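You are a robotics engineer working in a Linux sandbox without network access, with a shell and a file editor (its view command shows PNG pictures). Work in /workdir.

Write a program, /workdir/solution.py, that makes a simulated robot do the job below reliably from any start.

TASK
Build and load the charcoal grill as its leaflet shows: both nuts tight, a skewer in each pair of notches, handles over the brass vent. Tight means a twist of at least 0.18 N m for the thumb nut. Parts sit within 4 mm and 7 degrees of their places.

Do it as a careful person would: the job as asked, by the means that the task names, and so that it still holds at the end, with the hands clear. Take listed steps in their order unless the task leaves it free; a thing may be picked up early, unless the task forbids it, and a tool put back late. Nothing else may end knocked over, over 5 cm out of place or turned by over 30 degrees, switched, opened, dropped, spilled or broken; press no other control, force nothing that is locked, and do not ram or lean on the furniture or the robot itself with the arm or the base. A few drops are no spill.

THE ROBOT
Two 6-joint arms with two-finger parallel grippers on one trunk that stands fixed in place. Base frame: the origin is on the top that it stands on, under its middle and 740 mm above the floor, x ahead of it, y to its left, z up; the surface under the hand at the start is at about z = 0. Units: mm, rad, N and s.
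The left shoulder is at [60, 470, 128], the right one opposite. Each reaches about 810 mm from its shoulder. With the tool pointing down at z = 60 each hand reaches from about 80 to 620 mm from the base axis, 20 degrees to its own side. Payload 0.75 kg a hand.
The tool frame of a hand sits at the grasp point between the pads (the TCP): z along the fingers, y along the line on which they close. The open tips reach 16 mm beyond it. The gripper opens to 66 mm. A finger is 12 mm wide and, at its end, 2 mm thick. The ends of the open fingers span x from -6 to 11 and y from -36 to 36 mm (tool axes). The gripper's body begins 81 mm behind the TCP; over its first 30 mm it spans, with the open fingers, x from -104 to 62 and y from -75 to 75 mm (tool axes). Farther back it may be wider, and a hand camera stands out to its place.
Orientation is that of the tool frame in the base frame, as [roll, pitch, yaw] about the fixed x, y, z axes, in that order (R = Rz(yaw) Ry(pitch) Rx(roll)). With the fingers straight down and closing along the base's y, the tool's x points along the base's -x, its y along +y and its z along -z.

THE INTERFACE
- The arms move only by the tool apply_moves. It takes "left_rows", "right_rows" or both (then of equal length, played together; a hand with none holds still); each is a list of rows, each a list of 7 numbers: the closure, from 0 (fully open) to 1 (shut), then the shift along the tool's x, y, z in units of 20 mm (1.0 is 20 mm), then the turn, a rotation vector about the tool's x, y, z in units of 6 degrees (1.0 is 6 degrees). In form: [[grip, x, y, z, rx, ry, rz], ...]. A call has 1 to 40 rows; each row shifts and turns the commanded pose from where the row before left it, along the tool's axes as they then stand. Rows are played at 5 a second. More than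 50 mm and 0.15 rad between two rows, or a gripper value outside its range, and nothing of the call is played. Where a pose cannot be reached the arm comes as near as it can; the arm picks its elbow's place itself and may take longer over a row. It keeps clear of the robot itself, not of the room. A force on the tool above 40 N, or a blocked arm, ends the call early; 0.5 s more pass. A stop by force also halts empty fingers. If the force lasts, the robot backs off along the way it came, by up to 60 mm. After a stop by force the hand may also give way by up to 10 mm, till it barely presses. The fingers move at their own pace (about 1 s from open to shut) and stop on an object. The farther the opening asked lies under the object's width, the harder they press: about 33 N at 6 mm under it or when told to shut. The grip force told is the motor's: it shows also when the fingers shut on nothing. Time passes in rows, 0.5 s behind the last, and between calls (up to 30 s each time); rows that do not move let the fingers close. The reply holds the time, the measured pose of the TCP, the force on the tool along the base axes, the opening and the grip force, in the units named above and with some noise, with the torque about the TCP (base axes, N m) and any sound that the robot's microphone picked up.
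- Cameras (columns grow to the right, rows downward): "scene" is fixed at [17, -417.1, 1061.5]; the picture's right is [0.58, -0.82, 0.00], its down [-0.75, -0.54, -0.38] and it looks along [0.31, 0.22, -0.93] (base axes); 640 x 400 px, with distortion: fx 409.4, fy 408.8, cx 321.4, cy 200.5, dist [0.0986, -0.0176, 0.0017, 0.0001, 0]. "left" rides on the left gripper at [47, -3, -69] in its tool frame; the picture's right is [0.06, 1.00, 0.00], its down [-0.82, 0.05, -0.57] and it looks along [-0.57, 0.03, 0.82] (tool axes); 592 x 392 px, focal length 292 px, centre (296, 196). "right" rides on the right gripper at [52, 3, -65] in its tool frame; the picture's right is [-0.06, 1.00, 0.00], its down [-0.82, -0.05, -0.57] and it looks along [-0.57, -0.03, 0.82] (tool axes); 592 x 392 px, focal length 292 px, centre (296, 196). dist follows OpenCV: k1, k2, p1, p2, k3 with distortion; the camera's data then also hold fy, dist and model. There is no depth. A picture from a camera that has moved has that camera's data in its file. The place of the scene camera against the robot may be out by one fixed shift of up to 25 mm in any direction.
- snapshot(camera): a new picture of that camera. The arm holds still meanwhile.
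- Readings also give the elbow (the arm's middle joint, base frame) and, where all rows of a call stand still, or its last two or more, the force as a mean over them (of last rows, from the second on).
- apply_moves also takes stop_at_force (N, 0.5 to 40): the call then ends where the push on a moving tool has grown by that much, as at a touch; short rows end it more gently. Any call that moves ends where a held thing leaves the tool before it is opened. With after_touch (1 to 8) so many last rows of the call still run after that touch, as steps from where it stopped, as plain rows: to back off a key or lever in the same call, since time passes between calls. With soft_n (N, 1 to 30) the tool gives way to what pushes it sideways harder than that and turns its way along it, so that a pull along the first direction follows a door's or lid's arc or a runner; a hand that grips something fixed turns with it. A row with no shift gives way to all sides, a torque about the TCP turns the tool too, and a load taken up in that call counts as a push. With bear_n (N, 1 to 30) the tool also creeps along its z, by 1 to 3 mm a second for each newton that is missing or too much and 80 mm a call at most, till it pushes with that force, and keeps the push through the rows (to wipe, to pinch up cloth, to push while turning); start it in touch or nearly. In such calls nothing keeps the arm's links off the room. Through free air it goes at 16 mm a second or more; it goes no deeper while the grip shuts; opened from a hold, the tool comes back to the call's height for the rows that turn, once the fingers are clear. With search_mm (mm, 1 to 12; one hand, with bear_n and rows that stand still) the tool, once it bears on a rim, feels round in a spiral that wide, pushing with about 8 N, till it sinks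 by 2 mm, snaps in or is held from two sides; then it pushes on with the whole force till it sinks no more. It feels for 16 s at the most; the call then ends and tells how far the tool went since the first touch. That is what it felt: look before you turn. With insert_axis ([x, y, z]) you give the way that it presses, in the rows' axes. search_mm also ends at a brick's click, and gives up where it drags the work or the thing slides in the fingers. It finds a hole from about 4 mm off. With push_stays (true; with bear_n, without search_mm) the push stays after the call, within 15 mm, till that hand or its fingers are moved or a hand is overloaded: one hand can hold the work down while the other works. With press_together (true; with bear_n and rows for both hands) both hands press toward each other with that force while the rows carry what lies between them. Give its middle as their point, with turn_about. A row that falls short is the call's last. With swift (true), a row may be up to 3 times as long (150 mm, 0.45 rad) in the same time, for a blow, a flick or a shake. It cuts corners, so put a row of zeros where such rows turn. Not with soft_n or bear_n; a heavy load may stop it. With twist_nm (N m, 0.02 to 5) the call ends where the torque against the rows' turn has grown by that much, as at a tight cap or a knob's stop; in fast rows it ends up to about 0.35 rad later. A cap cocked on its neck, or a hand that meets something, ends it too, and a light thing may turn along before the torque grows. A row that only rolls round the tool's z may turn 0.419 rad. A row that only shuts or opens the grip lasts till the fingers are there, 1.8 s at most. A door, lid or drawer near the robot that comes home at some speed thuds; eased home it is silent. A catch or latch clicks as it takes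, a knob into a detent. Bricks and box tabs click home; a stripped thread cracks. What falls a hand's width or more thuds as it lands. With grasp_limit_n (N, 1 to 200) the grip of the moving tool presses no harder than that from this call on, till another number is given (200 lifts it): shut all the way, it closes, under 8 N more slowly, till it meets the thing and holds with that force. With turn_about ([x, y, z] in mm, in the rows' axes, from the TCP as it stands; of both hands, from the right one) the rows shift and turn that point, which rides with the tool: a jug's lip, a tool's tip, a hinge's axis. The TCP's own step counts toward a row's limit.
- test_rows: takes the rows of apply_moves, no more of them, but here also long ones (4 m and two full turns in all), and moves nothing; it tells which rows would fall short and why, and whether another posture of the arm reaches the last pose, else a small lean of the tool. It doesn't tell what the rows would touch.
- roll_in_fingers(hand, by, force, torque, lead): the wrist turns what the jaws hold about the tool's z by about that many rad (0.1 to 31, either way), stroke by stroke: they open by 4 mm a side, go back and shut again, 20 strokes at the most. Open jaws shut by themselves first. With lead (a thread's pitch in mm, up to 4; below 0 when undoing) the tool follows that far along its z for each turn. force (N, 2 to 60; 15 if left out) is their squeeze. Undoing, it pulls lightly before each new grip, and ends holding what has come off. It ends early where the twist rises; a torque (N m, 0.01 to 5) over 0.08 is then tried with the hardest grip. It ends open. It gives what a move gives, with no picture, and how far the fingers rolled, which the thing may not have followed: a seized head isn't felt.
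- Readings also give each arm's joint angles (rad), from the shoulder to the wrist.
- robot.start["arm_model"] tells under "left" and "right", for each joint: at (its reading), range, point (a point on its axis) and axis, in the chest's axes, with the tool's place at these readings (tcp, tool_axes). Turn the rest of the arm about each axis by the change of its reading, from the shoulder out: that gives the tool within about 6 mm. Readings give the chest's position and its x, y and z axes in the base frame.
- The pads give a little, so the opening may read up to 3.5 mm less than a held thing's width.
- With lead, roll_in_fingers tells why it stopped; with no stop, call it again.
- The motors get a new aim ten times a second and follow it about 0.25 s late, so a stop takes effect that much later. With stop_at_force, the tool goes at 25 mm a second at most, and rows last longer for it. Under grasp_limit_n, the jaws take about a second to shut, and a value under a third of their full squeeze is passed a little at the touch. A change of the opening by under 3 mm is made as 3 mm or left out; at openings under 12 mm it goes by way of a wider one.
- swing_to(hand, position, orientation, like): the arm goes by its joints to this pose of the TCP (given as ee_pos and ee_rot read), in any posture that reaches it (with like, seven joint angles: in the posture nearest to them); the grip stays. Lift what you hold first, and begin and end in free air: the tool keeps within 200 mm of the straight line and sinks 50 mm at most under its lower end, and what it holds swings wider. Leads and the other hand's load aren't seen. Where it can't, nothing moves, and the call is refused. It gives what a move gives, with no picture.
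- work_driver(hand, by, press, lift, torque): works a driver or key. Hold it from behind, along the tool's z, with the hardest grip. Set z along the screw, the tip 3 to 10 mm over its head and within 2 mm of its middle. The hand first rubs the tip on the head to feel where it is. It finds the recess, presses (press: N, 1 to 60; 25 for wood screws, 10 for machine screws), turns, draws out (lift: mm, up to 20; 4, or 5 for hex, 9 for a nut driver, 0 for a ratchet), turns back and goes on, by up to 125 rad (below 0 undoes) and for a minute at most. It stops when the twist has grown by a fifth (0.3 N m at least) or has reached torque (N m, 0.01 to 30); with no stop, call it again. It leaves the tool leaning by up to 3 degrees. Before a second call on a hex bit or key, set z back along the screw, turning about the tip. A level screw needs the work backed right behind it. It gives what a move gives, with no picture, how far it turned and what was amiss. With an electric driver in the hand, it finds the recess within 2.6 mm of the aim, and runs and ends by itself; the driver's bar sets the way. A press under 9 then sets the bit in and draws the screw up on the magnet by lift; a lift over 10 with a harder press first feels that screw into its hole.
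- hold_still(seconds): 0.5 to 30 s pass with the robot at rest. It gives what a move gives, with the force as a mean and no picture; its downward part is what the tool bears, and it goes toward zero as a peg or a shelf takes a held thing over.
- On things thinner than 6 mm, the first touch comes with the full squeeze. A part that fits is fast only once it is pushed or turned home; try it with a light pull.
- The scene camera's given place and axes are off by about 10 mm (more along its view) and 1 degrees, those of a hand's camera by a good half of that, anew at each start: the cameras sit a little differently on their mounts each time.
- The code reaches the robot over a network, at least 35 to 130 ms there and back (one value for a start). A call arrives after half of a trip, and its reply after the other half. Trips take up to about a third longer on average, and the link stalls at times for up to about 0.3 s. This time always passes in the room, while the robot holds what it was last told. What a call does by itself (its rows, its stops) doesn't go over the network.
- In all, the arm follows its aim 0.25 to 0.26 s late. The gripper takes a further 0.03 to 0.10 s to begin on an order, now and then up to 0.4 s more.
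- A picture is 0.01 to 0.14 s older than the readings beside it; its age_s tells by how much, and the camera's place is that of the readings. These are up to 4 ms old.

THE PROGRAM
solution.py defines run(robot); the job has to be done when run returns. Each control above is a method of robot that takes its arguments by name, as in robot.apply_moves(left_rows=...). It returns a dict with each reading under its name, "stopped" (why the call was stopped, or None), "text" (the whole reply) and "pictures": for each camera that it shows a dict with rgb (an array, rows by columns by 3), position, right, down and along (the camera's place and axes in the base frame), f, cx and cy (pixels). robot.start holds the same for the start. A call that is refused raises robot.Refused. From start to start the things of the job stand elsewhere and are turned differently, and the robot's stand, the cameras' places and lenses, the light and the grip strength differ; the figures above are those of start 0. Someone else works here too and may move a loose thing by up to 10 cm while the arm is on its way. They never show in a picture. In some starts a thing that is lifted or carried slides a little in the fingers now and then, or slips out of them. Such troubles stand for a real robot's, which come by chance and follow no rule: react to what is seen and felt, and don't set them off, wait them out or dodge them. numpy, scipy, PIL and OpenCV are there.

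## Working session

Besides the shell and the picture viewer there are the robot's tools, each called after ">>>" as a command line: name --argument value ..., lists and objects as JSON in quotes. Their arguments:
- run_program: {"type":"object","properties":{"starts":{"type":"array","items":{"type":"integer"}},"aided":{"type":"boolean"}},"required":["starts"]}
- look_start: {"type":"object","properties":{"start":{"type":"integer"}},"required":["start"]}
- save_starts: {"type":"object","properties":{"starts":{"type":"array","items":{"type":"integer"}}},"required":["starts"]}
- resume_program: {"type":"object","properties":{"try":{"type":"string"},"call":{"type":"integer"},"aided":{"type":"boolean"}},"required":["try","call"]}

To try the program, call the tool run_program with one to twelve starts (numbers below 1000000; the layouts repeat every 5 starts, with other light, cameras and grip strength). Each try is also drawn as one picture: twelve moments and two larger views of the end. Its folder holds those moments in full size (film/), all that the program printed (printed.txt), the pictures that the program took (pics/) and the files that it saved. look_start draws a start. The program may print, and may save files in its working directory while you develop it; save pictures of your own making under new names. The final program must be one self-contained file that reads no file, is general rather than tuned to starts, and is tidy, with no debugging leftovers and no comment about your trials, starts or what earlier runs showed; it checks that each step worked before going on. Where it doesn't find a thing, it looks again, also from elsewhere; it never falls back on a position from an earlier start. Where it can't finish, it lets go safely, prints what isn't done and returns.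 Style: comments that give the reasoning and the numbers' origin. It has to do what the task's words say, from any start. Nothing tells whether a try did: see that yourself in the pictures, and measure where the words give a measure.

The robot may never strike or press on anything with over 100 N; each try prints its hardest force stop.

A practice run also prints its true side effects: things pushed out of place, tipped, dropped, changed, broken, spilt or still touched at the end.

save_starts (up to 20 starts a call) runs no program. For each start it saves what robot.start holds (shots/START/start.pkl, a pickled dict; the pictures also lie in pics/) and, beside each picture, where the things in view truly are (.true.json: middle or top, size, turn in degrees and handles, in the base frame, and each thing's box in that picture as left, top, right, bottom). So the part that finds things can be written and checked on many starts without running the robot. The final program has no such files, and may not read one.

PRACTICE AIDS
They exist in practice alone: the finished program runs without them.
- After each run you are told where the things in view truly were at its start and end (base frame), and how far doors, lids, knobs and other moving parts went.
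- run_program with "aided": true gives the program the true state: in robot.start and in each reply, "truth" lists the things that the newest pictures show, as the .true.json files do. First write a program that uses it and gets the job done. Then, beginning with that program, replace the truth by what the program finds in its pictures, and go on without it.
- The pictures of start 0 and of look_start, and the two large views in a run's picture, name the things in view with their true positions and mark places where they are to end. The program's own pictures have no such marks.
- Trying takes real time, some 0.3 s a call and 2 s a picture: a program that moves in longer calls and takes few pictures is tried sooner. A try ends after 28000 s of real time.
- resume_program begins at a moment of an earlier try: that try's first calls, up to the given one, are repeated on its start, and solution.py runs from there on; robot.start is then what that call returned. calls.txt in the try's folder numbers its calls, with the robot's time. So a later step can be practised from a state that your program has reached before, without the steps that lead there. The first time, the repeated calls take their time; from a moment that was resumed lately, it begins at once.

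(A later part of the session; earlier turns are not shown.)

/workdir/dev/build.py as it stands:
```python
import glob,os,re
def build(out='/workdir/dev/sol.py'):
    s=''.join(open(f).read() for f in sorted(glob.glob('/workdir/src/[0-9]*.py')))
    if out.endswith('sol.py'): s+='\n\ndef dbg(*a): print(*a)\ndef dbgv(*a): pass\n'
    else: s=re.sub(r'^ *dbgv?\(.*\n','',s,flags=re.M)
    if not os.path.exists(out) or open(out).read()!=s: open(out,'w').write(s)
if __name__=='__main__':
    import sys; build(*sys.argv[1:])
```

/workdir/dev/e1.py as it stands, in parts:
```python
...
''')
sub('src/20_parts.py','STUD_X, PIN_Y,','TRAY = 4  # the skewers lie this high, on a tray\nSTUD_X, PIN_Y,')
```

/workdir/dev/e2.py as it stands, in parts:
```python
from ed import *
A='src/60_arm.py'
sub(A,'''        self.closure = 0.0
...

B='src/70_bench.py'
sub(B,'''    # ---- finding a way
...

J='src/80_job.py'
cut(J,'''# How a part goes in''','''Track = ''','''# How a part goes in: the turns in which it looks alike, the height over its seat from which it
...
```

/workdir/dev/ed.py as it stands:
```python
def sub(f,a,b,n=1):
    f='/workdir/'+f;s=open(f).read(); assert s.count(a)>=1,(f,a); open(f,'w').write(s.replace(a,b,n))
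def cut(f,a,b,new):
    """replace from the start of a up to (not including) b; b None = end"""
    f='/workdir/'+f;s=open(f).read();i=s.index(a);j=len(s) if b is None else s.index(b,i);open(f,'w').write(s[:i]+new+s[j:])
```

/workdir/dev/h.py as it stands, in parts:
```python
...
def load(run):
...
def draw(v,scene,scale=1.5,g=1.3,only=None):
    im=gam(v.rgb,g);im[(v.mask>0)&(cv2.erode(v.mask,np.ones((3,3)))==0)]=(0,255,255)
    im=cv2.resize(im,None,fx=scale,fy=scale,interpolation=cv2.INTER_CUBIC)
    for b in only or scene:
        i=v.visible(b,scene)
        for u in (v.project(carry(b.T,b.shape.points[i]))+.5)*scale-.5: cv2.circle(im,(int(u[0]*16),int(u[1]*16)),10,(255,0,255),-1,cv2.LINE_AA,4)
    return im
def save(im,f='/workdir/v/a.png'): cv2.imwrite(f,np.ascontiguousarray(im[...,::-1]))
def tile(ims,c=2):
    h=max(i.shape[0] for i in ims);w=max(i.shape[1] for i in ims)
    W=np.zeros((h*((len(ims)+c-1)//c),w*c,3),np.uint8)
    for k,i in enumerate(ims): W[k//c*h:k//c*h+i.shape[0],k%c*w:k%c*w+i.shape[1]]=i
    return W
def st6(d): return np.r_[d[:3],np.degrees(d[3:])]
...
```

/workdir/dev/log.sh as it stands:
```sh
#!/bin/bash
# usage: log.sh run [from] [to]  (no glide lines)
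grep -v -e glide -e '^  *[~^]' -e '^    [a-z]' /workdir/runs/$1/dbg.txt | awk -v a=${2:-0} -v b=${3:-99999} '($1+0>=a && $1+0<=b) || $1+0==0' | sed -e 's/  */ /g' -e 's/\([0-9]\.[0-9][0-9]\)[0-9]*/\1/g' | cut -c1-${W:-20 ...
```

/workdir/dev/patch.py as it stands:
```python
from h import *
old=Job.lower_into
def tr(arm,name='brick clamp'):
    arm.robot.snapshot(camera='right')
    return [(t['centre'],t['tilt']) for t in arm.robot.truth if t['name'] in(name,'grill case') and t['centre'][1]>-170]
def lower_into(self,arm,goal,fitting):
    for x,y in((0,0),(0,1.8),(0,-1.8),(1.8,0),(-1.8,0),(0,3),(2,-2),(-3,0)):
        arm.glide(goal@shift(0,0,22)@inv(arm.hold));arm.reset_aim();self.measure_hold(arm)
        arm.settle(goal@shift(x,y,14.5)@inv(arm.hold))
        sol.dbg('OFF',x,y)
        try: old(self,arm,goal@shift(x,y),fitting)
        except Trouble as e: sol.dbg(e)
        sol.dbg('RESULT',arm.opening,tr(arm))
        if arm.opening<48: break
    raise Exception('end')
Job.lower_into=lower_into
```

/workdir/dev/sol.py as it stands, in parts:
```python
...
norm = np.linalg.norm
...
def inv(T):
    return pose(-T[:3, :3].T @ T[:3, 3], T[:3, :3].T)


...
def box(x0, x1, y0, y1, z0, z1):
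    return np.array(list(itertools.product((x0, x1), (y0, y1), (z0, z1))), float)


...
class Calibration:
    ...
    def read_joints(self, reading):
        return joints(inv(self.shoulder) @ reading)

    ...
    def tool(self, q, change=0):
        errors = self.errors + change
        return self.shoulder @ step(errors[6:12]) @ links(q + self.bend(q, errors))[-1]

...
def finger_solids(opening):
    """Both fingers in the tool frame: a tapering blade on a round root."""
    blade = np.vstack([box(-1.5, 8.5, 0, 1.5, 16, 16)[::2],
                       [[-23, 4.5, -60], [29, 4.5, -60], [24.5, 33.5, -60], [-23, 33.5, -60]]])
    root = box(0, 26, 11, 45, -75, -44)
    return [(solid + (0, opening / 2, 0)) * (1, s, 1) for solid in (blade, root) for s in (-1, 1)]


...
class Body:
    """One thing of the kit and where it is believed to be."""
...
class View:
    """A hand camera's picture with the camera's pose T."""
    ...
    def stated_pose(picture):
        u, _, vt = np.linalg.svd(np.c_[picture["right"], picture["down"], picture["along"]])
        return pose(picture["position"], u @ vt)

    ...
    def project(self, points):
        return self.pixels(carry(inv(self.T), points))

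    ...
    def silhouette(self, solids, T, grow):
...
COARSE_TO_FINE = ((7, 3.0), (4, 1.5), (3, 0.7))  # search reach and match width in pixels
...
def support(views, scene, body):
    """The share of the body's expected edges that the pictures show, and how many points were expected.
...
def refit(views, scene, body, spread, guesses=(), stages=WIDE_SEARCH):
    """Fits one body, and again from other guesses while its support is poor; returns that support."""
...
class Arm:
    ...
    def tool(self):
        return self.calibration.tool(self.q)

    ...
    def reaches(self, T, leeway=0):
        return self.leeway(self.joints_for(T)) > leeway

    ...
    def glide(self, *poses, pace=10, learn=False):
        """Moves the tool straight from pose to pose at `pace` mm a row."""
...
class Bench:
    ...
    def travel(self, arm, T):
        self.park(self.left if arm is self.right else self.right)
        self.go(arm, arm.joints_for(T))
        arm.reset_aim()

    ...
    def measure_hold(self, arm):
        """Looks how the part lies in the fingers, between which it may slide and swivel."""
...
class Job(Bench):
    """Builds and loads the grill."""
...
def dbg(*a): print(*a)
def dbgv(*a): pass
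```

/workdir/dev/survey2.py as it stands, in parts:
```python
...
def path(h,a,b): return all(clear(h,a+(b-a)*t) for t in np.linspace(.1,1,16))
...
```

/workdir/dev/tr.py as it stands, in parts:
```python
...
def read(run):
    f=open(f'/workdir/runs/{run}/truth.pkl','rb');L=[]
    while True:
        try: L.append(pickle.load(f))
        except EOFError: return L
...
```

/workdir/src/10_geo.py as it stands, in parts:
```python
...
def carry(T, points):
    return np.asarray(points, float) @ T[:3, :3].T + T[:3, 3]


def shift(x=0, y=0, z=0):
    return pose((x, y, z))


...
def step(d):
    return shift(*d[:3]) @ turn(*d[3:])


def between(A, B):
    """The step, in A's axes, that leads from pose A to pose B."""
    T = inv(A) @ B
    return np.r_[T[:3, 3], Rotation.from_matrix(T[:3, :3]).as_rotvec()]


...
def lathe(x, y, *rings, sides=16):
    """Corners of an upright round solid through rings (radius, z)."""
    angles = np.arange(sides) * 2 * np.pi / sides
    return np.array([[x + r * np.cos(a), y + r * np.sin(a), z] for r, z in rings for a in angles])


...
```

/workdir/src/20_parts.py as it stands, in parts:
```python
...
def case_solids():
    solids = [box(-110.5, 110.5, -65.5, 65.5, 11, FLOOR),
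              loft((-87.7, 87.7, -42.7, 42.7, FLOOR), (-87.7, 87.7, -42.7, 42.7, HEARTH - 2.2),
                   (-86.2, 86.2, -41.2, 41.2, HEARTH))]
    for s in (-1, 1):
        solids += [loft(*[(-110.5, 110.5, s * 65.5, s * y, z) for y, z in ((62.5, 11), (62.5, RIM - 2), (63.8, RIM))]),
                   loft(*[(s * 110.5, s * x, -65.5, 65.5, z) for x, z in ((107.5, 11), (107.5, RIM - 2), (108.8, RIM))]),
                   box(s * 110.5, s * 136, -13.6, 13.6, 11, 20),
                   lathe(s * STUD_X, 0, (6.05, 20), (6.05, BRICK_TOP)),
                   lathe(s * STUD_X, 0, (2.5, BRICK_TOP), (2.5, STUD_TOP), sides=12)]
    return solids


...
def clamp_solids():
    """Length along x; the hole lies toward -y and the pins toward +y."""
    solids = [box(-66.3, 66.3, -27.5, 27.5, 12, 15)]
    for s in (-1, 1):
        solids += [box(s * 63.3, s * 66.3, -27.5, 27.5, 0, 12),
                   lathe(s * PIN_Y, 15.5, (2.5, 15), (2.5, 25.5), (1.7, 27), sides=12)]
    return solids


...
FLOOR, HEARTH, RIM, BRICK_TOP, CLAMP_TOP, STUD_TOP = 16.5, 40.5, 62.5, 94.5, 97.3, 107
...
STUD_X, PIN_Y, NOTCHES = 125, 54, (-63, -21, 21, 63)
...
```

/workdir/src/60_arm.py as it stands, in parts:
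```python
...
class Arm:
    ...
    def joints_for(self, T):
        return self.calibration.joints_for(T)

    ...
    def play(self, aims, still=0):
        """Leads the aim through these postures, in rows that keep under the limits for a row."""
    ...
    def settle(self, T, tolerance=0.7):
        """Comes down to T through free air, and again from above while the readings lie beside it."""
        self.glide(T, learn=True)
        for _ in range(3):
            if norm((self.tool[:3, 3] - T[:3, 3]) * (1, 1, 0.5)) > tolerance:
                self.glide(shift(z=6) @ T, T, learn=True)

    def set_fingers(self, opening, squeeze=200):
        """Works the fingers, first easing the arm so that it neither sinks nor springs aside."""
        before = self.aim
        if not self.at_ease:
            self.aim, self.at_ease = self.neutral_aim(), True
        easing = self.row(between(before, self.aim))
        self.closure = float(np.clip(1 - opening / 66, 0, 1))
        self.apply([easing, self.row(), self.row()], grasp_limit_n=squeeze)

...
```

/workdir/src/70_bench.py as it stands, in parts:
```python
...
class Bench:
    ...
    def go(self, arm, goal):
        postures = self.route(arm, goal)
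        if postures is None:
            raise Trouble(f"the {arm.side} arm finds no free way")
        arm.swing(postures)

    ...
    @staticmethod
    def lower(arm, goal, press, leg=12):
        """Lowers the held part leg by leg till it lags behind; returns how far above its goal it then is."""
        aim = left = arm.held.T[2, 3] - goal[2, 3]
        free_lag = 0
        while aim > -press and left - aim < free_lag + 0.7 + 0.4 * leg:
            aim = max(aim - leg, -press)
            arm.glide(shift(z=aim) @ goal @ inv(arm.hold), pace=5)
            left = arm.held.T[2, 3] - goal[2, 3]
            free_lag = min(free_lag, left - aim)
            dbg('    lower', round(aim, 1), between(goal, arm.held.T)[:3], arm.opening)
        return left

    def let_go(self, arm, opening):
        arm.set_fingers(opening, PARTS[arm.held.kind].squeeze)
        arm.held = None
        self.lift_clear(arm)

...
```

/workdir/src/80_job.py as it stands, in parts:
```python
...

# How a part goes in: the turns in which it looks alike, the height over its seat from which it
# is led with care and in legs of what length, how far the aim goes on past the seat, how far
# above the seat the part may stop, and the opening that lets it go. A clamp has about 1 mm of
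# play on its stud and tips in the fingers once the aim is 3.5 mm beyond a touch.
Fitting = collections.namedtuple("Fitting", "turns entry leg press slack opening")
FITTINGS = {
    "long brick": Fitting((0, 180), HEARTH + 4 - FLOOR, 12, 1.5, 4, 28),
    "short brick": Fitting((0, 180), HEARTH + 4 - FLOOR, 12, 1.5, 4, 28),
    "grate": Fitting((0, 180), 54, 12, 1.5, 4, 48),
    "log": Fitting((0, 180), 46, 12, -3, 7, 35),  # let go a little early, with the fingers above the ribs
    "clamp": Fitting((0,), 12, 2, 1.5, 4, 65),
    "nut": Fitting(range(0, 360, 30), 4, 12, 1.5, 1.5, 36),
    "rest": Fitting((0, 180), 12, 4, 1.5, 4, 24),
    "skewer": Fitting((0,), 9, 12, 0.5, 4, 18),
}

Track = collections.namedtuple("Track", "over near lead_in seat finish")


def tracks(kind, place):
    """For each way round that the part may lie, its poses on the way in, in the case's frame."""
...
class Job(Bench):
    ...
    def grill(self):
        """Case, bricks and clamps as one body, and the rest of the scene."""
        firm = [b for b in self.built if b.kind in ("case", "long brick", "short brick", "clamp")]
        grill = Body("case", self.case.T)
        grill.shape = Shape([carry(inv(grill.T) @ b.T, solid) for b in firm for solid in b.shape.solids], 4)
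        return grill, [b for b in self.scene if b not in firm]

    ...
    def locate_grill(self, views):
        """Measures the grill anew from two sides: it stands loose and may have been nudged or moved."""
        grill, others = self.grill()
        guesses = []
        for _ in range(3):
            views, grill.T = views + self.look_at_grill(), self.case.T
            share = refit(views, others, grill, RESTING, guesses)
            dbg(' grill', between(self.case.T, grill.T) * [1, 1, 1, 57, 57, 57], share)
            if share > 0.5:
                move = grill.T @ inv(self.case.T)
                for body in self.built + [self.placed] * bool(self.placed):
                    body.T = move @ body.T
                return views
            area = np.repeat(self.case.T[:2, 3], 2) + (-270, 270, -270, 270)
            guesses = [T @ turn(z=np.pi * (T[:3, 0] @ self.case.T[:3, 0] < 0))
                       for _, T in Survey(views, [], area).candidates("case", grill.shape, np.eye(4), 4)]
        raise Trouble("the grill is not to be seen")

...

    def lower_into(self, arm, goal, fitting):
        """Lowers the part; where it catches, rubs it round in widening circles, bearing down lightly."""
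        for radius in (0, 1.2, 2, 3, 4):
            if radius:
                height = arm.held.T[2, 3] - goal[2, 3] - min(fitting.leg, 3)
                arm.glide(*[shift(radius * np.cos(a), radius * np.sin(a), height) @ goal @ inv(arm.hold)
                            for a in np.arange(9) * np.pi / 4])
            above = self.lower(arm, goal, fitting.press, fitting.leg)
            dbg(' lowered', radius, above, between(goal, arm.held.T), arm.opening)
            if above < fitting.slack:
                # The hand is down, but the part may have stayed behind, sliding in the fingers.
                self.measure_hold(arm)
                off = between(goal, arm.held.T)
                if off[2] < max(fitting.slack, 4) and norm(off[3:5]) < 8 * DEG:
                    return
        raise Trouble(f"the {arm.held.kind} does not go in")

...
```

View /workdir/v/a.png

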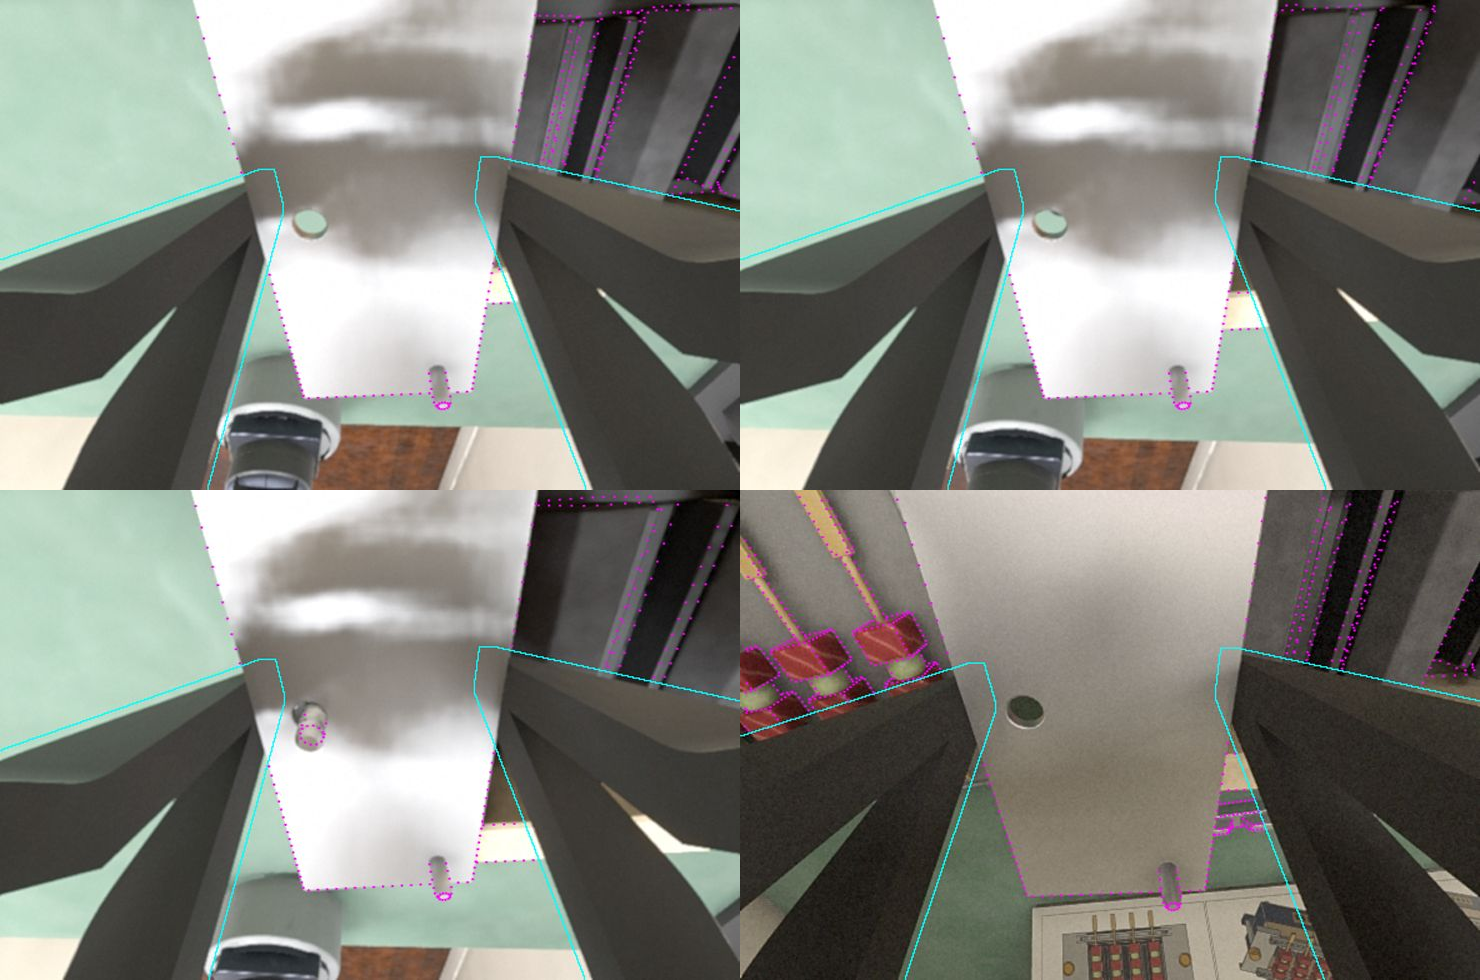

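```bash
cd /workdir && cat >> dev/h.py <<'E'
def dbgview(run,tag,opening=66,side='right'):
    """The view and bodies saved by dbgv."""
    import glob
    D=pickle.load(open(sorted(glob.glob(f'/workdir/runs/{run}/v/*{tag}*.pkl'))[0],'rb'))
    job=pickle.load(open(sorted(glob.glob(f'/workdir/runs/{run}/state*.pkl'))[0],'rb'))[0];best=[]
    for f in glob.glob(f'/workdir/runs/{run}/pics/*.png'):
        h=os.path.basename(f)[:-4].split('_')[1]
        if h=='scene': continue
        p=json.load(open(f[:-3]+'json'));c=getattr(job,h).calibration
        best.append((norm(c.read_joints(View.stated_pose(p)@inv(c.mount))-D['q']),f,p,c))
    _,f,p,c=min(best,key=lambda b:b[0]);p['rgb']=cv2.imread(f)[...,::-1].copy()
    v=View(p,c);v.mask=v.silhouette(finger_solids(opening),c.tool(v.q),4)
    return v,[Body(*b) for b in D['B']]
E
cat > dev/e3.py <<'E'
from ed import *
sub('src/20_parts.py','''    """Length along x; the hole lies toward -y and the pins toward +y."""
    solids = [box(-66.3, 66.3, -27.5, 27.5, 12, 15)]
''','''    """Length along x; the pins lie toward +y and the hole, for whose rim a thin disc stands, toward -y."""
    solids = [box(-66.3, 66.3, -27.5, 27.5, 12, 15), lathe(0, -15.5, (3.7, 14), (3.7, 15.15), sides=24)]
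''')
E
cd dev; python e3.py; cat > t.py <<'E'
from h import *
ims=[]
for run,tag in(('039_start26','0555_hold'),('039_start26','0579_hold'),('039_start26','0583_hold'),('035_start27','0475_hold'),('035_start27','0519_hold'),('035_start27','0454_hold')):
    v,B=dbgview(run,tag,53);b=min((b for b in B if b.kind=='clamp'),key=lambda b:norm((b.T-v.T)[:3,3]));T=b.T
    u=(v.project(carry(T,(0,-15.5,15)))*6).astype(int);cr=lambda:draw(v,B,6)[u[1]-130:u[1]+170,u[0]-125:u[0]+125]
    a=cr();s=refit([v],B,b,np.array([3,.7,3,.04,.06,.015]));print(st6(between(T,b.T)),s);ims.append(np.vstack([a,cr()]))
save(tile(ims,6))
E
python t.py
```

```text
[-0.18  0.    0.02  0.01 -0.07  0.  ] 0.9266321913380737
[ 0.47 -0.01 -0.02 -0.16  0.24 -0.02] 0.8818508535489668
[ 0.15  0.01 -0.03 -0.09  0.06 -0.  ] 0.8957659987071752
[-0.14  0.01 -0.01 -0.07 -0.07  0.  ] 0.8937762605042017
[-0.23  0.02  0.03  0.08 -0.1   0.02] 0.8373219373219374
[-0.24  0.    0.03 -0.02 -0.09  0.01] 0.825
```

View /workdir/v/a.png

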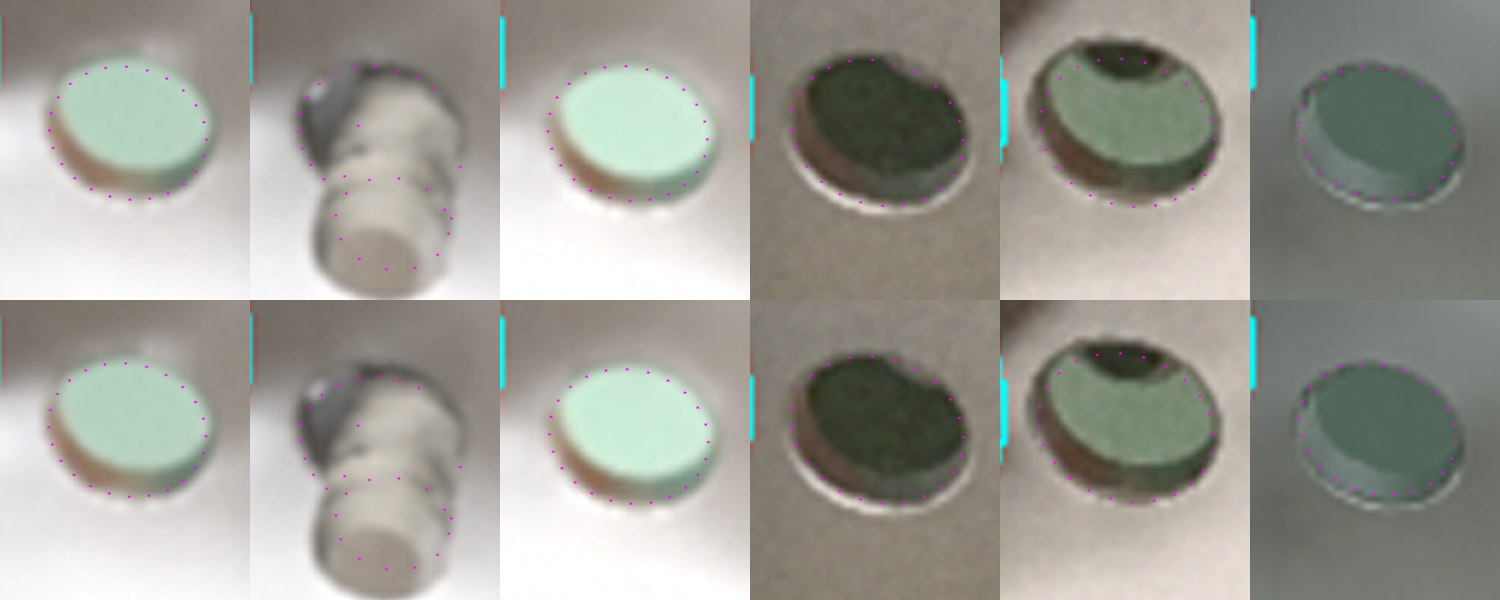

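```bash
cd /workdir && cat > dev/e4.py <<'E'
from ed import *
J='src/80_job.py';B='src/70_bench.py'
sub('src/20_parts.py','(3.7, 14), (3.7, 15.15)','(3.9, 14), (3.9, 15.15)')
sub('src/20_parts.py','lathe(s * STUD_X, 0, (2.5, BRICK_TOP), (2.5, STUD_TOP), sides=12)','lathe(s * STUD_X, 0, (2.9, BRICK_TOP), (2.9, STUD_TOP - 0.5), sides=12)')
cut(J,'''# How a part goes in''','''Track = ''','''# How a part goes in: the turns in which it looks alike, the height over its seat from which it
# is led with care, the height down to which it feels its way, how far the aim goes on past the
# seat, how far above the seat the part may stop, and the opening that lets it go.
Fitting = collections.namedtuple("Fitting", "turns entry feel_to press slack opening")
FITTINGS = {
    "long brick": Fitting((0, 180), HEARTH + 4 - FLOOR, np.inf, 1.5, 4, 28),
    "short brick": Fitting((0, 180), HEARTH + 4 - FLOOR, np.inf, 1.5, 4, 28),
    "grate": Fitting((0, 180), 54, np.inf, 1.5, 4, 48),
    "log": Fitting((0, 180), 46, np.inf, -3, 7, 35),  # let go a little early, with the fingers above the ribs
    "clamp": Fitting((0,), 13.5, 9, 1.5, 4, 65),  # it meets its stud 12.7 mm above its seat
    "nut": Fitting(range(0, 360, 30), 4, np.inf, 1.5, 2, 36),
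    "rest": Fitting((0, 180), 13, 8, 1.5, 4, 24),  # it meets the clamps' pins 12 mm above its seat
    "skewer": Fitting((0,), 9, np.inf, 0.5, 4, 18),
}

# Where a part is tried when it catches: rings 1.5 mm apart, as a clamp has 1 mm of play on its stud.
TRIALS = [(0, 0)] + [(radius * np.cos(a), radius * np.sin(a)) for radius, count in ((1.5, 7), (3, 12))
                     for a in np.arange(count) * 5 * 2 * np.pi / count]

''')
cut(J,'''    def lower_into''','''            if above < fitting.slack:''','''    def lower_into(self, arm, goal, fitting):
        """Lowers the held part into its seat; where it catches, lifts it and tries a little aside."""
        for x, y in TRIALS:
            spot = goal @ shift(x, y)
            if x or y:
                free = shift(z=arm.held.T[2, 3] - goal[2, 3] + 3.5) @ spot @ inv(arm.hold)
                arm.glide(shift(z=4) @ free, free, learn=True)
            above = self.lower(arm, spot, fitting.press, fitting.feel_to)
            dbg(' lowered', round(x, 1), round(y, 1), above, between(goal, arm.held.T), arm.opening)
''')
cut(B,'''    def lower(''','''    def let_go''','''    def lower(arm, goal, press, feel_to=np.inf):
        """Lowers the held part leg by leg till it lags behind; returns how far above its goal it then is.

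        Down to `feel_to` the legs are short: a clamp tips in the fingers at a lag of 3.5 mm.
        """
        aim = left = arm.held.T[2, 3] - goal[2, 3]
        free_lag = 0
        while aim > -press:
            leg, allowed = (2, 1.6) if aim > feel_to else (12, 5.5)
            aim = max(aim - leg, -press)
            arm.glide(shift(z=aim) @ goal @ inv(arm.hold), pace=5)
            before, left = left, arm.held.T[2, 3] - goal[2, 3]
            free_lag = min(free_lag, left - aim)
            dbg('    lower', round(aim, 1), between(goal, arm.held.T)[:3], arm.opening)
            if left - aim > free_lag + allowed and before - left < 0.6 * leg:
                break
        return left

''')
sub(J,'''                move = grill.T @ inv(self.case.T)
''','''                change = between(self.case.T, grill.T)
                if norm(change[:2]) + STUD_X * abs(change[5]) < 1.5:
                    change *= 0.4  # so small a change is mostly noise
                move = self.case.T @ step(change) @ inv(self.case.T)
''')
sub('dev/patch.py','14.5','16')
sub('dev/patch.py','(0,0),(0,1.8),(0,-1.8),(1.8,0),(-1.8,0),(0,3),(2,-2),(-3,0)','(0,0),(0,1.5),(-1.5,0),(3.5,-1),(1,-3.5),(0,0)')
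E
cd dev; python e4.py;  python -c "import devrun"
```

```text
(no output)
```

>>> resume_program --try "035_start26" --call 522 --aided true

```text
start 26: the program ran to its end; ended at 1466 s after 335 calls; force stops 0; side effects: grill case is still touched; grill end1 is still touched; grill clamp1 is still touched; picture: runs/040_start26/film.png
truly, at the start (base frame, mm): grill case middle [286.0, -145.0, 53.0], turned -78.0 degrees; long firebrick middle [182.0, 18.0, 39.0], turned 6.0 degrees; long firebrick middle [187.0, 81.0, 39.0], turned -29.0 degrees; long firebrick middle [460.0, 85.0, 39.0], turned -5.0 degrees; long firebrick middle [365.0, 133.0, 39.0], turned 1.0 degrees; short firebrick middle [159.0, 186.0, 39.0], turned 18.0 degrees; short firebrick middle [437.0, 221.0, 39.0], turned -21.0 degrees; fire grate middle [527.0, -399.0, 9.0], turned -82.0 degrees; charcoal log middle [496.0, 6.0, 13.0], turned 5.0 degrees; charcoal log middle [504.0, -94.0, 13.0], turned 5.0 degrees; charcoal log middle [515.0, -245.0, 13.0], turned 20.0 degrees; brick clamp middle [172.0, 288.0, 14.0], turned -65.0 degrees; brick clamp middle [382.0, 326.0, 14.0], turned -87.0 degrees; skewer rest middle [401.0, -82.0, 10.0], turned -79.0 degrees; skewer rest middle [458.0, -57.0, 10.0], turned -88.0 degrees; tuna skewer middle [350.0, -379.0, 15.0], turned -85.0 degrees
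truly, at the end (base frame, mm): grill case middle [286.0, -145.0, 53.0], turned -78.0 degrees; long firebrick middle [348.0, -188.0, 55.0], turned 102.0 degrees; long firebrick middle [327.0, -83.0, 55.0], turned -78.0 degrees; long firebrick middle [223.0, -104.0, 55.0], turned -78.0 degrees; long firebrick middle [245.0, -209.0, 55.0], turned 102.0 degrees; fire grate middle [285.0, -145.0, 49.0], turned -78.0 degrees; charcoal log middle [286.0, -144.0, 60.0], turned 102.0 degrees; charcoal log middle [274.0, -91.0, 60.0], turned -78.0 degrees; charcoal log middle [297.0, -199.0, 60.0], turned -78.0 degrees; brick clamp middle [308.0, -253.0, 96.0], turned -79.0 degrees; brick clamp middle [261.0, -33.0, 110.0], turned 102.0 degrees; skewer rest middle [401.0, -82.0, 10.0], turned -79.0 degrees; skewer rest middle [458.0, -57.0, 10.0], turned -88.0 degrees; tuna skewer middle [350.0, -379.0, 15.0], turned -85.0 degrees; tuna skewer middle [354.0, -424.0, 15.0], turned -85.0 degrees; tuna skewer middle [358.0, -470.0, 15.0], turned -85.0 degrees
```

```bash
cd /workdir && W=100 dev/log.sh 040_start26 | grep -e OFF -e lowered -e RESULT -e Error -e 'go in' | sed 's/ -*0\. -*0\. -*0\. \]/]/'
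```

```text
568 OFF 0 0
571 lowered 0 0 10.21 [ 0.4 -0.4 10.2] 52.8
574 lowered 1.5 0.0 9.20 [ 1. -0.3 9.2] 52.8
576 lowered -0.3 -1.5 13.00 [-0.3 -0.7 13.] 52.8
579 lowered -1.4 0.7 12.38 [ 0. -0.2 12.4] 52.8
582 lowered 0.9 1.2 12.48 [ 0.9 0.2 12.5] 52.8
586 lowered 0.9 -1.2 10.79 [ 0.6 -0.4 10.8] 52.8
588 lowered -1.4 -0.7 14.09 [-1.4 -0.3 14.1] 52.8
592 lowered -0.3 1.5 12.67 [-0.3 1.1 12.7] 52.8
595 lowered 3.0 0.0 12.78 [ 3.2 -0.1 12.8] 52.8
598 lowered -2.6 1.5 16.47 [-2.9 0.9 16.5] 52.8
600 lowered 1.5 -2.6 20.28 [ 0.6 -2.7 20.3] 52.8
608 lowered 0.0 3.0 12.06 [-0.4 2.5 12.1] 52.5
610 lowered -1.5 -2.6 16.90 [-1.3 -2.5 16.9] 52.5
612 lowered 2.6 1.5 16.38 [ 2.9 0.9 16.4] 52.5
614 lowered -3.0 0.0 21.87 [-3.1 -1. 21.9] 52.5
616 lowered 2.6 -1.5 24.77 [ 2.4 -2.2 24.8] 52.5
618 lowered -1.5 2.6 25.35 [-1.1 3.1 25.4] 52.5
621 lowered 0.0 -3.0 30.57 [-0. -3.4 30.6] 52.5
625 lowered 1.5 2.6 28.43 [ 2. 1.6 28.4] 52.5
627 lowered -2.6 -1.5 36.46 [-2.4 -2.1 36.5] 52.5
627 the clamp does not go in
628 RESULT 52.5 [([286.0, -145.0, 53.0], 0), ([266.0, -36.0, 132.0], 1)]
633 OFF 0 1.5
635 lowered 0 0 12.53 [ 0.3 -1.3 12.5] 52.5
639 lowered 1.5 0.0 11.72 [ 1.5 -0.1 11.7] 52.1
643 lowered -0.3 -1.5 13.23 [-0.3 -2. 13.2] 52.1
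647 lowered -1.4 0.7 11.62 [-1.7 1.6 11.6] 52.1
651 lowered 0.9 1.2 9.63 [0.4 1.2 9.6] 51.8
653 lowered 0.9 -1.2 13.33 [ 0.1 -0.5 13.3] 51.4
656 lowered -1.4 -0.7 15.63 [-1.1 -0.6 15.6] 51.4
661 lowered -0.3 1.5 12.51 [ 0.2 0.5 12.5] 51.4
665 lowered 3.0 0.0 12.03 [ 2.6 -0.6 12.] 51.4
670 lowered -2.6 1.5 13.02 [-1.9 2.1 13.] 51.4
672 lowered 1.5 -2.6 19.33 [ 0.6 -3.1 19.3] 51.4
677 lowered 0.0 3.0 12.80 [ 0.1 2.9 12.8] 51.4
679 lowered -1.5 -2.6 17.13 [-1.6 -1.7 17.1] 51.4
681 lowered 2.6 1.5 18.91 [ 2. 0.7 18.9] 51.4
685 lowered -3.0 0.0 22.31 [-3.1 -0.3 22.3] 51.4
689 lowered 2.6 -1.5 20.33 [ 2.6 -2.2 20.3] 51.4
694 lowered -1.5 2.6 12.81 [-0.4 3.4 12.8] 51.4
696 lowered 0.0 -3.0 19.93 [ 1.2 -3.3 19.9] 51.4
700 lowered 1.5 2.6 16.50 [ 0.7 2.7 16.5] 51.4
702 lowered -2.6 -1.5 23.12 [-3.2 -2.3 23.1] 51.4
702 the clamp does not go in
703 RESULT 51.4 [([286.0, -145.0, 53.0], 0), ([267.0, -37.0, 120.0], 5)]
709 OFF -1.5 0
710 lowered 0 0 16.31 [-0.7 -0.2 16.3] 51.4
713 lowered 1.5 0.0 14.01 [ 1.8 -0.8 14.] 51.4
717 lowered -0.3 -1.5 13.73 [ 0.4 -2.3 13.7] 51.4
720 lowered -1.4 0.7 13.01 [-1. 0.1 13.] 51.4
723 lowered 0.9 1.2 13.11 [ 0.6 0.3 13.1] 51.4
725 lowered 0.9 -1.2 19.61 [ 0.5 -1.3 19.6] 51.4
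729 lowered -1.4 -0.7 18.22 [-1.6 -0.3 18.2] 51.4
734 lowered -0.3 1.5 13.01 [-0.4 1.4 13.] 51.4
736 lowered 3.0 0.0 13.72 [ 2.8 -0.3 13.7] 51.4
741 lowered -2.6 1.5 14.50 [-2.7 1.7 14.5] 51.4
744 lowered 1.5 -2.6 16.32 [ 1.5 -2.7 16.3] 51.4
746 lowered 0.0 3.0 17.19 [ 0.3 3.7 17.2] 51.4
748 lowered -1.5 -2.6 21.82 [-1.9 -3.4 21.8] 51.4
754 lowered 2.6 1.5 13.50 [ 2.1 1.2 13.5] 51.4
756 lowered -3.0 0.0 20.41 [-2.4 -0.8 20.4] 51.4
759 lowered 2.6 -1.5 18.72 [ 2.6 -2.9 18.7] 51.4
762 lowered -1.5 2.6 21.90 [-1.8 1.6 21.9] 51.4
764 lowered 0.0 -3.0 27.32 [-0.2 -3. 27.3] 51.4
772 lowered 1.5 2.6 20.38 [ 0.7 2. 20.4] 51.4
774 lowered -2.6 -1.5 28.10 [-3.2 -1.5 28.1] 51.4
774 the clamp does not go in
775 RESULT 51.4 [([286.0, -145.0, 53.0], 0), ([269.0, -36.0, 123.0], 0)]
779 OFF 3.5 -1
780 lowered 0 0 15.42 [-0.4 0. 15.4] 51.4
783 lowered 1.5 0.0 13.63 [ 1.8 -1.1 13.6] 51.4
785 lowered -0.3 -1.5 19.92 [ 0.1 -1.9 19.9] 51.4
788 lowered -1.4 0.7 20.81 [-1.3 1.6 20.8] 51.4
790 lowered 0.9 1.2 21.21 [ 0.8 1.7 21.2] 51.4
793 lowered 0.9 -1.2 26.21 [ 0.6 -1.2 26.2] 51.4
795 lowered -1.4 -0.7 32.51 [-0.6 -0.7 32.5] 51.4
798 lowered -0.3 1.5 31.29 [-0.6 1.4 31.3] 51.4
803 lowered 3.0 0.0 27.99 [ 2.8 -0.3 28.] 51.4
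805 lowered -2.6 1.5 36.68 [-3.1 0. 36.7] 51.4
807 lowered 1.5 -2.6 44.20 [ 1.3 -3.4 44.2] 51.4
812 lowered 0.0 3.0 38.37 [-0.4 3.5 38.4] 51.4
814 lowered -1.5 -2.6 46.70 [-2.9 -2.3 46.7] 51.4
822 lowered 2.6 1.5 34.08 [ 2.2 0.9 34.1] 51.4
824 lowered -3.0 0.0 41.08 [-2.5 -0.1 41.1] 51.4
827 lowered 2.6 -1.5 41.30 [ 2.4 -1.4 41.3] 51.4
829 lowered -1.5 2.6 42.08 [-1.6 1.9 42.1] 51.4
832 lowered 0.0 -3.0 47.80 [-0.2 -2.7 47.8] 51.4
836 lowered 1.5 2.6 41.77 [ 0.8 2.4 41.8] 51.4
838 lowered -2.6 -1.5 52.28 [-2.8 -2.8 52.3] 51.4
838 the clamp does not go in
839 RESULT 51.4 [([286.0, -145.0, 53.0], 0), ([263.0, -35.0, 147.0], 0)]
846 OFF 1 -3.5
850 lowered 0 0 10.89 [-0.1 -0.6 10.9] 51.1
855 lowered 1.5 0.0 3.70 [ 1.2 -0.5 3.7] 40.6
857 RESULT 40.6 [([286.0, -145.0, 53.0], 0), ([261.0, -33.0, 110.0], 31)]
```

```bash
cd /workdir && cat > dev/e5.py <<'E'
from ed import *
J='src/80_job.py';B='src/70_bench.py';A='src/60_arm.py'
sub(A,'''    def set_fingers(''','''    def feel_down(self, distance):
        """Goes on down after a descent, in short steps; False as soon as the tool lags behind.

        No joint turns back meanwhile, so friction stays as it is and only a touch adds to the lag.
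        """
        lag = 0
        for _ in range(round(distance / 1.5)):
            start = self.tool
            change = self.joints_for(shift(z=-1.5) @ start) - self.joints_for(start)
            self.play([self.calibration.read_joints(self.aim) + change])
            lag = max(0, lag + 1.5 + (self.tool - start)[2, 3])
            dbg('    feel', (self.tool - start)[:3, 3], round(lag, 1))
            if lag > 1.8:  # at twice this lag a clamp tips in the fingers
                return False
        return True

    def set_fingers(''')
cut(B,'''    def lower(''','''    def let_go''','''    def lower(arm, goal, press):
        """Lowers the held part onto its goal; returns how far above the goal it has stopped."""
        left = arm.held.T[2, 3] - goal[2, 3]
        while True:
            aim = max(left - 12, -press)
            arm.glide(shift(z=aim) @ goal @ inv(arm.hold), pace=5)
            before, left = left, arm.held.T[2, 3] - goal[2, 3]
            if aim == -press or left > before - 6:
                return left

''')
cut(J,'''        for x, y in TRIALS:''','''            dbg(' lowered''','''        above = fitting.entry
        for x, y in TRIALS:
            spot = goal @ shift(x, y)
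            if x or y:
                free = shift(z=min(above + 1, fitting.entry) + 2.5) @ spot @ inv(arm.hold)
                arm.glide(shift(z=6) @ arm.tool, shift(z=10) @ free)
                arm.settle(free)
            if fitting.feel_to is None or arm.feel_down(arm.held.T[2, 3] - goal[2, 3] - fitting.feel_to):
                self.lower(arm, spot, fitting.press)
            above = arm.held.T[2, 3] - goal[2, 3]
''')
s=open('/workdir/'+J).read().replace(', np.inf, 1.5',', None, 1.5').replace(', np.inf, -3',', None, -3').replace(', np.inf, 0.5',', None, 0.5').replace('13.5, 9,','13.5, 5,').replace('13, 8,','13, 5,');open('/workdir/'+J,'w').write(s)
sub('dev/patch.py','(0,0),(0,1.5),(-1.5,0),(3.5,-1),(1,-3.5),(0,0)','(0,0),(0,1.5),(-1,0),(3.5,-1),(1,-3)')
sub('dev/patch.py','shift(0,0,22)','shift(x,y,26)')
E
cd dev; python e5.py;  python -c "import devrun"
```

```text
(no output)
```

>>> resume_program --try "035_start26" --call 522 --aided true

```text
start 26: the program ran to its end; ended at 1457 s after 373 calls; force stops 0; side effects: grill clamp1 is still touched; picture: runs/041_start26/film.png
truly, at the start (base frame, mm): grill case middle [286.0, -145.0, 53.0], turned -78.0 degrees; long firebrick middle [182.0, 18.0, 39.0], turned 6.0 degrees; long firebrick middle [187.0, 81.0, 39.0], turned -29.0 degrees; long firebrick middle [460.0, 85.0, 39.0], turned -5.0 degrees; long firebrick middle [365.0, 133.0, 39.0], turned 1.0 degrees; short firebrick middle [159.0, 186.0, 39.0], turned 18.0 degrees; short firebrick middle [437.0, 221.0, 39.0], turned -21.0 degrees; fire grate middle [527.0, -399.0, 9.0], turned -82.0 degrees; charcoal log middle [496.0, 6.0, 13.0], turned 5.0 degrees; charcoal log middle [504.0, -94.0, 13.0], turned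 5.0 degrees; charcoal log middle [515.0, -245.0, 13.0], turned 20.0 degrees; brick clamp middle [172.0, 288.0, 14.0], turned -65.0 degrees; brick clamp middle [382.0, 326.0, 14.0], turned -87.0 degrees; skewer rest middle [401.0, -82.0, 10.0], turned -79.0 degrees; skewer rest middle [458.0, -57.0, 10.0], turned -88.0 degrees; tuna skewer middle [350.0, -379.0, 15.0], turned -85.0 degrees
truly, at the end (base frame, mm): grill case middle [286.0, -145.0, 53.0], turned -78.0 degrees; long firebrick middle [348.0, -188.0, 55.0], turned 102.0 degrees; long firebrick middle [327.0, -83.0, 55.0], turned -78.0 degrees; long firebrick middle [223.0, -104.0, 55.0], turned -78.0 degrees; long firebrick middle [245.0, -209.0, 55.0], turned 102.0 degrees; fire grate middle [285.0, -145.0, 49.0], turned -78.0 degrees; charcoal log middle [286.0, -144.0, 60.0], turned 102.0 degrees; charcoal log middle [274.0, -91.0, 60.0], turned -78.0 degrees; charcoal log middle [297.0, -199.0, 60.0], turned -78.0 degrees; brick clamp middle [308.0, -253.0, 96.0], turned -79.0 degrees; brick clamp middle [266.0, -34.0, 111.0], turned 102.0 degrees; skewer rest middle [401.0, -82.0, 10.0], turned -79.0 degrees; skewer rest middle [458.0, -57.0, 10.0], turned -88.0 degrees; tuna skewer middle [350.0, -379.0, 15.0], turned -85.0 degrees; tuna skewer middle [354.0, -424.0, 15.0], turned -85.0 degrees; tuna skewer middle [358.0, -470.0, 15.0], turned -85.0 degrees
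```

```bash
cd /workdir && cat > dev/peck.sh <<'E'
W=100 dev/log.sh $1 | sed 's/ -*0\. -*0\. -*0\. \]/]/' | awk '/ feel /{s=s" "$NF;next} /lowered/{print $0,"|",s;s="";next} /OFF|RESULT|Error|go in/'
E
bash dev/peck.sh 041_start26 | head -70
```

```text
567 OFF 0 0
570 lowered 0 0 13.04 [-0.3 -0.7 13.] 52.5 |  0.4 0.8 2.3
580 lowered 1.5 0.0 8.84 [ 1.9 -0.2 8.8] 52.5 |  0.3 1.6 1.0 0.6 2.1
586 lowered -0.3 -1.5 12.25 [-0.7 -1.8 12.3] 52.1 |  1.5 2.5
595 lowered -1.4 0.7 9.25 [-1.5 0. 9.3] 51.4 |  0 0.1 0.2 0.6 1.2 1.6 3.0
602 lowered 0.9 1.2 9.94 [-0.2 1.6 9.9] 51.4 |  1.2 1.9
609 lowered 0.9 -1.2 13.74 [ 0.3 -0.6 13.7] 51.4 |  1.1 2.0
616 lowered -1.4 -0.7 13.14 [-1.3 0.3 13.1] 51.4 |  1.3 2.9
623 lowered -0.3 1.5 11.94 [ 0.3 2.1 11.9] 51.4 |  1.5 2.9
637 lowered 3.0 0.0 0.56 [ 1.6 -0.3 0.6] 51.4 |  0 0.6 0.4 0.3 1.2 0.9 0.8 1.0
639 RESULT 51.4 [([286.0, -145.0, 53.0], 0), ([263.0, -39.0, 98.0], 5)]
646 OFF 0 1.5
649 lowered 0 0 12.87 [-1.6 -0. 12.9] 51.4 |  1.5 1.2 2.4
658 lowered 1.5 0.0 11.88 [ 1.5 -1.1 11.9] 51.4 |  0 0.6 1.6 3.2
664 lowered -0.3 -1.5 11.47 [ 0.4 -2.1 11.5] 51.4 |  0.6 0 1.5 2.8
672 lowered -1.4 0.7 12.27 [ 0. -0.1 12.3] 51.4 |  0 1.0 2.5
679 lowered 0.9 1.2 17.35 [ 0.9 -0. 17.4] 51.4 |  1.4 2.8
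692 lowered 0.9 -1.2 0.40 [ 0.7 -1.2 0.4] 51.4 |  0.3 1.2 0.6 0.5 0.2 0.2 0.9
694 RESULT 51.4 [([286.0, -145.0, 53.0], 0), ([264.0, -39.0, 96.0], 1)]
698 OFF -1 0
702 lowered 0 0 12.79 [-0.3 -0.6 12.8] 51.4 |  0.3 0.1 0.7 2.1
713 lowered 1.5 0.0 0.51 [ 1.1 -1.2 0.5] 51.4 |  0 0.0 0.4 0 1.0 0 0.5 0.3
715 RESULT 51.4 [([286.0, -145.0, 53.0], 0), ([264.0, -37.0, 96.0], 0)]
722 OFF 3.5 -1
724 lowered 0 0 12.99 [ 0.4 -0.4 13.] 51.4 |  1.3 2.8
732 lowered 1.5 0.0 13.00 [ 1.2 -0.8 13.] 51.4 |  0.6 0.8 1.5 2.8
739 lowered -0.3 -1.5 12.90 [-0.1 -1.1 12.9] 51.4 |  0.8 0.9 1.3 2.5
750 lowered -1.4 0.7 0.42 [-1.8 -0.5 0.4] 51.4 |  0.6 0.6 1.0 0.5 1.2 1.1 0.8 0.9
752 RESULT 51.4 [([286.0, -145.0, 53.0], 0), ([263.0, -37.0, 96.0], 0)]
759 OFF 1 -3
763 lowered 0 0 10.03 [ 0.2 1.5 10.] 51.4 |  0 0.5 1.6 3.0
770 lowered 1.5 0.0 12.92 [ 1.2 0.4 12.9] 51.4 |  1.3 2.8
778 lowered -0.3 -1.5 13.04 [-0.4 -2. 13.] 51.4 |  1.0 1.1 1.7 3.2
785 lowered -1.4 0.7 12.43 [-1.1 1.3 12.4] 51.4 |  1.5 2.9
790 lowered 0.9 1.2 15.02 [ 0.2 0.3 15.] 51.4 |  1.2 1.2 2.6
798 lowered 0.9 -1.2 13.14 [ 0.3 -1.4 13.1] 51.4 |  0.4 1.5 2.5
806 lowered -1.4 -0.7 12.83 [-1.5 -1. 12.8] 51.4 |  0.0 1.5 2.9
812 lowered -0.3 1.5 13.42 [-0.6 1. 13.4] 51.4 |  1.1 1.0 1.0 2.3
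816 lowered 3.0 0.0 13.81 [ 3. 0.3 13.8] 51.4 |  0.5 1.9
821 lowered -2.6 1.5 14.13 [-2.7 0.8 14.1] 51.4 |  0.8 1.5 2.1
828 lowered 1.5 -2.6 12.75 [ 0.5 -3.4 12.8] 51.4 |  0.8 1.1 1.6 3.1
836 lowered 0.0 3.0 14.01 [-0.7 2.4 14.] 51.4 |  0 0.9 1.9
843 lowered -1.5 -2.6 12.86 [-1.7 -2.9 12.9] 51.4 |  0.5 0.3 0.8 2.3
850 lowered 2.6 1.5 12.71 [ 3. 1.8 12.7] 51.1 |  1.5 3.0
859 lowered -3.0 0.0 12.94 [-3.4 -0.1 12.9] 51.1 |  0.6 0 1.4 2.9
864 lowered 2.6 -1.5 14.34 [ 1.9 -2.4 14.3] 51.1 |  0 1.5 2.2
872 lowered -1.5 2.6 11.71 [-1.4 2.5 11.7] 50.8 |  0.7 1.5 1.9
881 lowered 0.0 -3.0 11.96 [-0.1 -4.1 12.] 50.8 |  1.4 0.3 1.8 2.2
887 lowered 1.5 2.6 11.61 [ 1.1 2.4 11.6] 50.8 |  0.8 1.3 1.7 2.1
894 lowered -2.6 -1.5 14.34 [-3.6 -1. 14.3] 50.8 |  1.5 2.1
894 the clamp does not go in
895 RESULT 50.8 [([286.0, -145.0, 53.0], 0), ([266.0, -34.0, 111.0], 2)]
```

```bash
cd /workdir/dev && cat > patch.py <<'E'
from h import *
def lower_into(self,arm,goal,fitting):
    arm.glide(goal@shift(0,0,40)@inv(arm.hold))
    for x,y,z in((0,30,40),(0,45,40),(0,60,55),(0,80,55),(30,45,40),(-30,45,40),(0,-50,40)):
        T=goal@shift(x,y,z)@inv(arm.hold)
        if not arm.reaches(T): continue
        self.travel(arm,T);v=self.measure_hold(arm)
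        grill,others=self.grill();s=refit([v],others,grill,np.array([2,2,.02,2e-4,2e-4,.004]),stages=COARSE_TO_FINE)
        st=shift(-125,0,107);sol.dbg('SIGHT',x,y,z,((grill.T-self.case.T)@st)[:3,3]@goal[:3,:3],support([v],others,grill))
    raise Exception('end')
Job.lower_into=lower_into
E
```

```text
(no output)
```

>>> resume_program --try "035_start26" --call 522

```text
start 26: the program ran to its end; ended at 1121 s after 58 calls; force stops 0; side effects: grill clamp1 is still touched; picture: runs/042_start26/film.png
truly, at the start (base frame, mm): grill case middle [286.0, -145.0, 53.0], turned -78.0 degrees; long firebrick middle [182.0, 18.0, 39.0], turned 6.0 degrees; long firebrick middle [187.0, 81.0, 39.0], turned -29.0 degrees; long firebrick middle [460.0, 85.0, 39.0], turned -5.0 degrees; long firebrick middle [365.0, 133.0, 39.0], turned 1.0 degrees; short firebrick middle [159.0, 186.0, 39.0], turned 18.0 degrees; short firebrick middle [437.0, 221.0, 39.0], turned -21.0 degrees; fire grate middle [527.0, -399.0, 9.0], turned -82.0 degrees; charcoal log middle [496.0, 6.0, 13.0], turned 5.0 degrees; charcoal log middle [504.0, -94.0, 13.0], turned 5.0 degrees; charcoal log middle [515.0, -245.0, 13.0], turned 20.0 degrees; brick clamp middle [172.0, 288.0, 14.0], turned -65.0 degrees; brick clamp middle [382.0, 326.0, 14.0], turned -87.0 degrees; skewer rest middle [401.0, -82.0, 10.0], turned -79.0 degrees; skewer rest middle [458.0, -57.0, 10.0], turned -88.0 degrees; tuna skewer middle [350.0, -379.0, 15.0], turned -85.0 degrees
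truly, at the end (base frame, mm): grill case middle [286.0, -145.0, 53.0], turned -78.0 degrees; long firebrick middle [348.0, -188.0, 55.0], turned 102.0 degrees; long firebrick middle [327.0, -83.0, 55.0], turned -78.0 degrees; long firebrick middle [223.0, -104.0, 55.0], turned -78.0 degrees; long firebrick middle [245.0, -209.0, 55.0], turned 102.0 degrees; short firebrick middle [266.0, -50.0, 55.0], turned -168.0 degrees; fire grate middle [285.0, -145.0, 49.0], turned -78.0 degrees; charcoal log middle [286.0, -144.0, 60.0], turned 102.0 degrees; charcoal log middle [274.0, -91.0, 60.0], turned -78.0 degrees; charcoal log middle [297.0, -199.0, 60.0], turned -78.0 degrees; brick clamp middle [308.0, -253.0, 96.0], turned -79.0 degrees; brick clamp middle [250.0, 12.0, 135.0], turned 102.0 degrees; skewer rest middle [401.0, -82.0, 10.0], turned -79.0 degrees; skewer rest middle [458.0, -57.0, 10.0], turned -88.0 degrees; tuna skewer middle [350.0, -379.0, 15.0], turned -85.0 degrees; tuna skewer middle [354.0, -424.0, 15.0], turned -85.0 degrees
```

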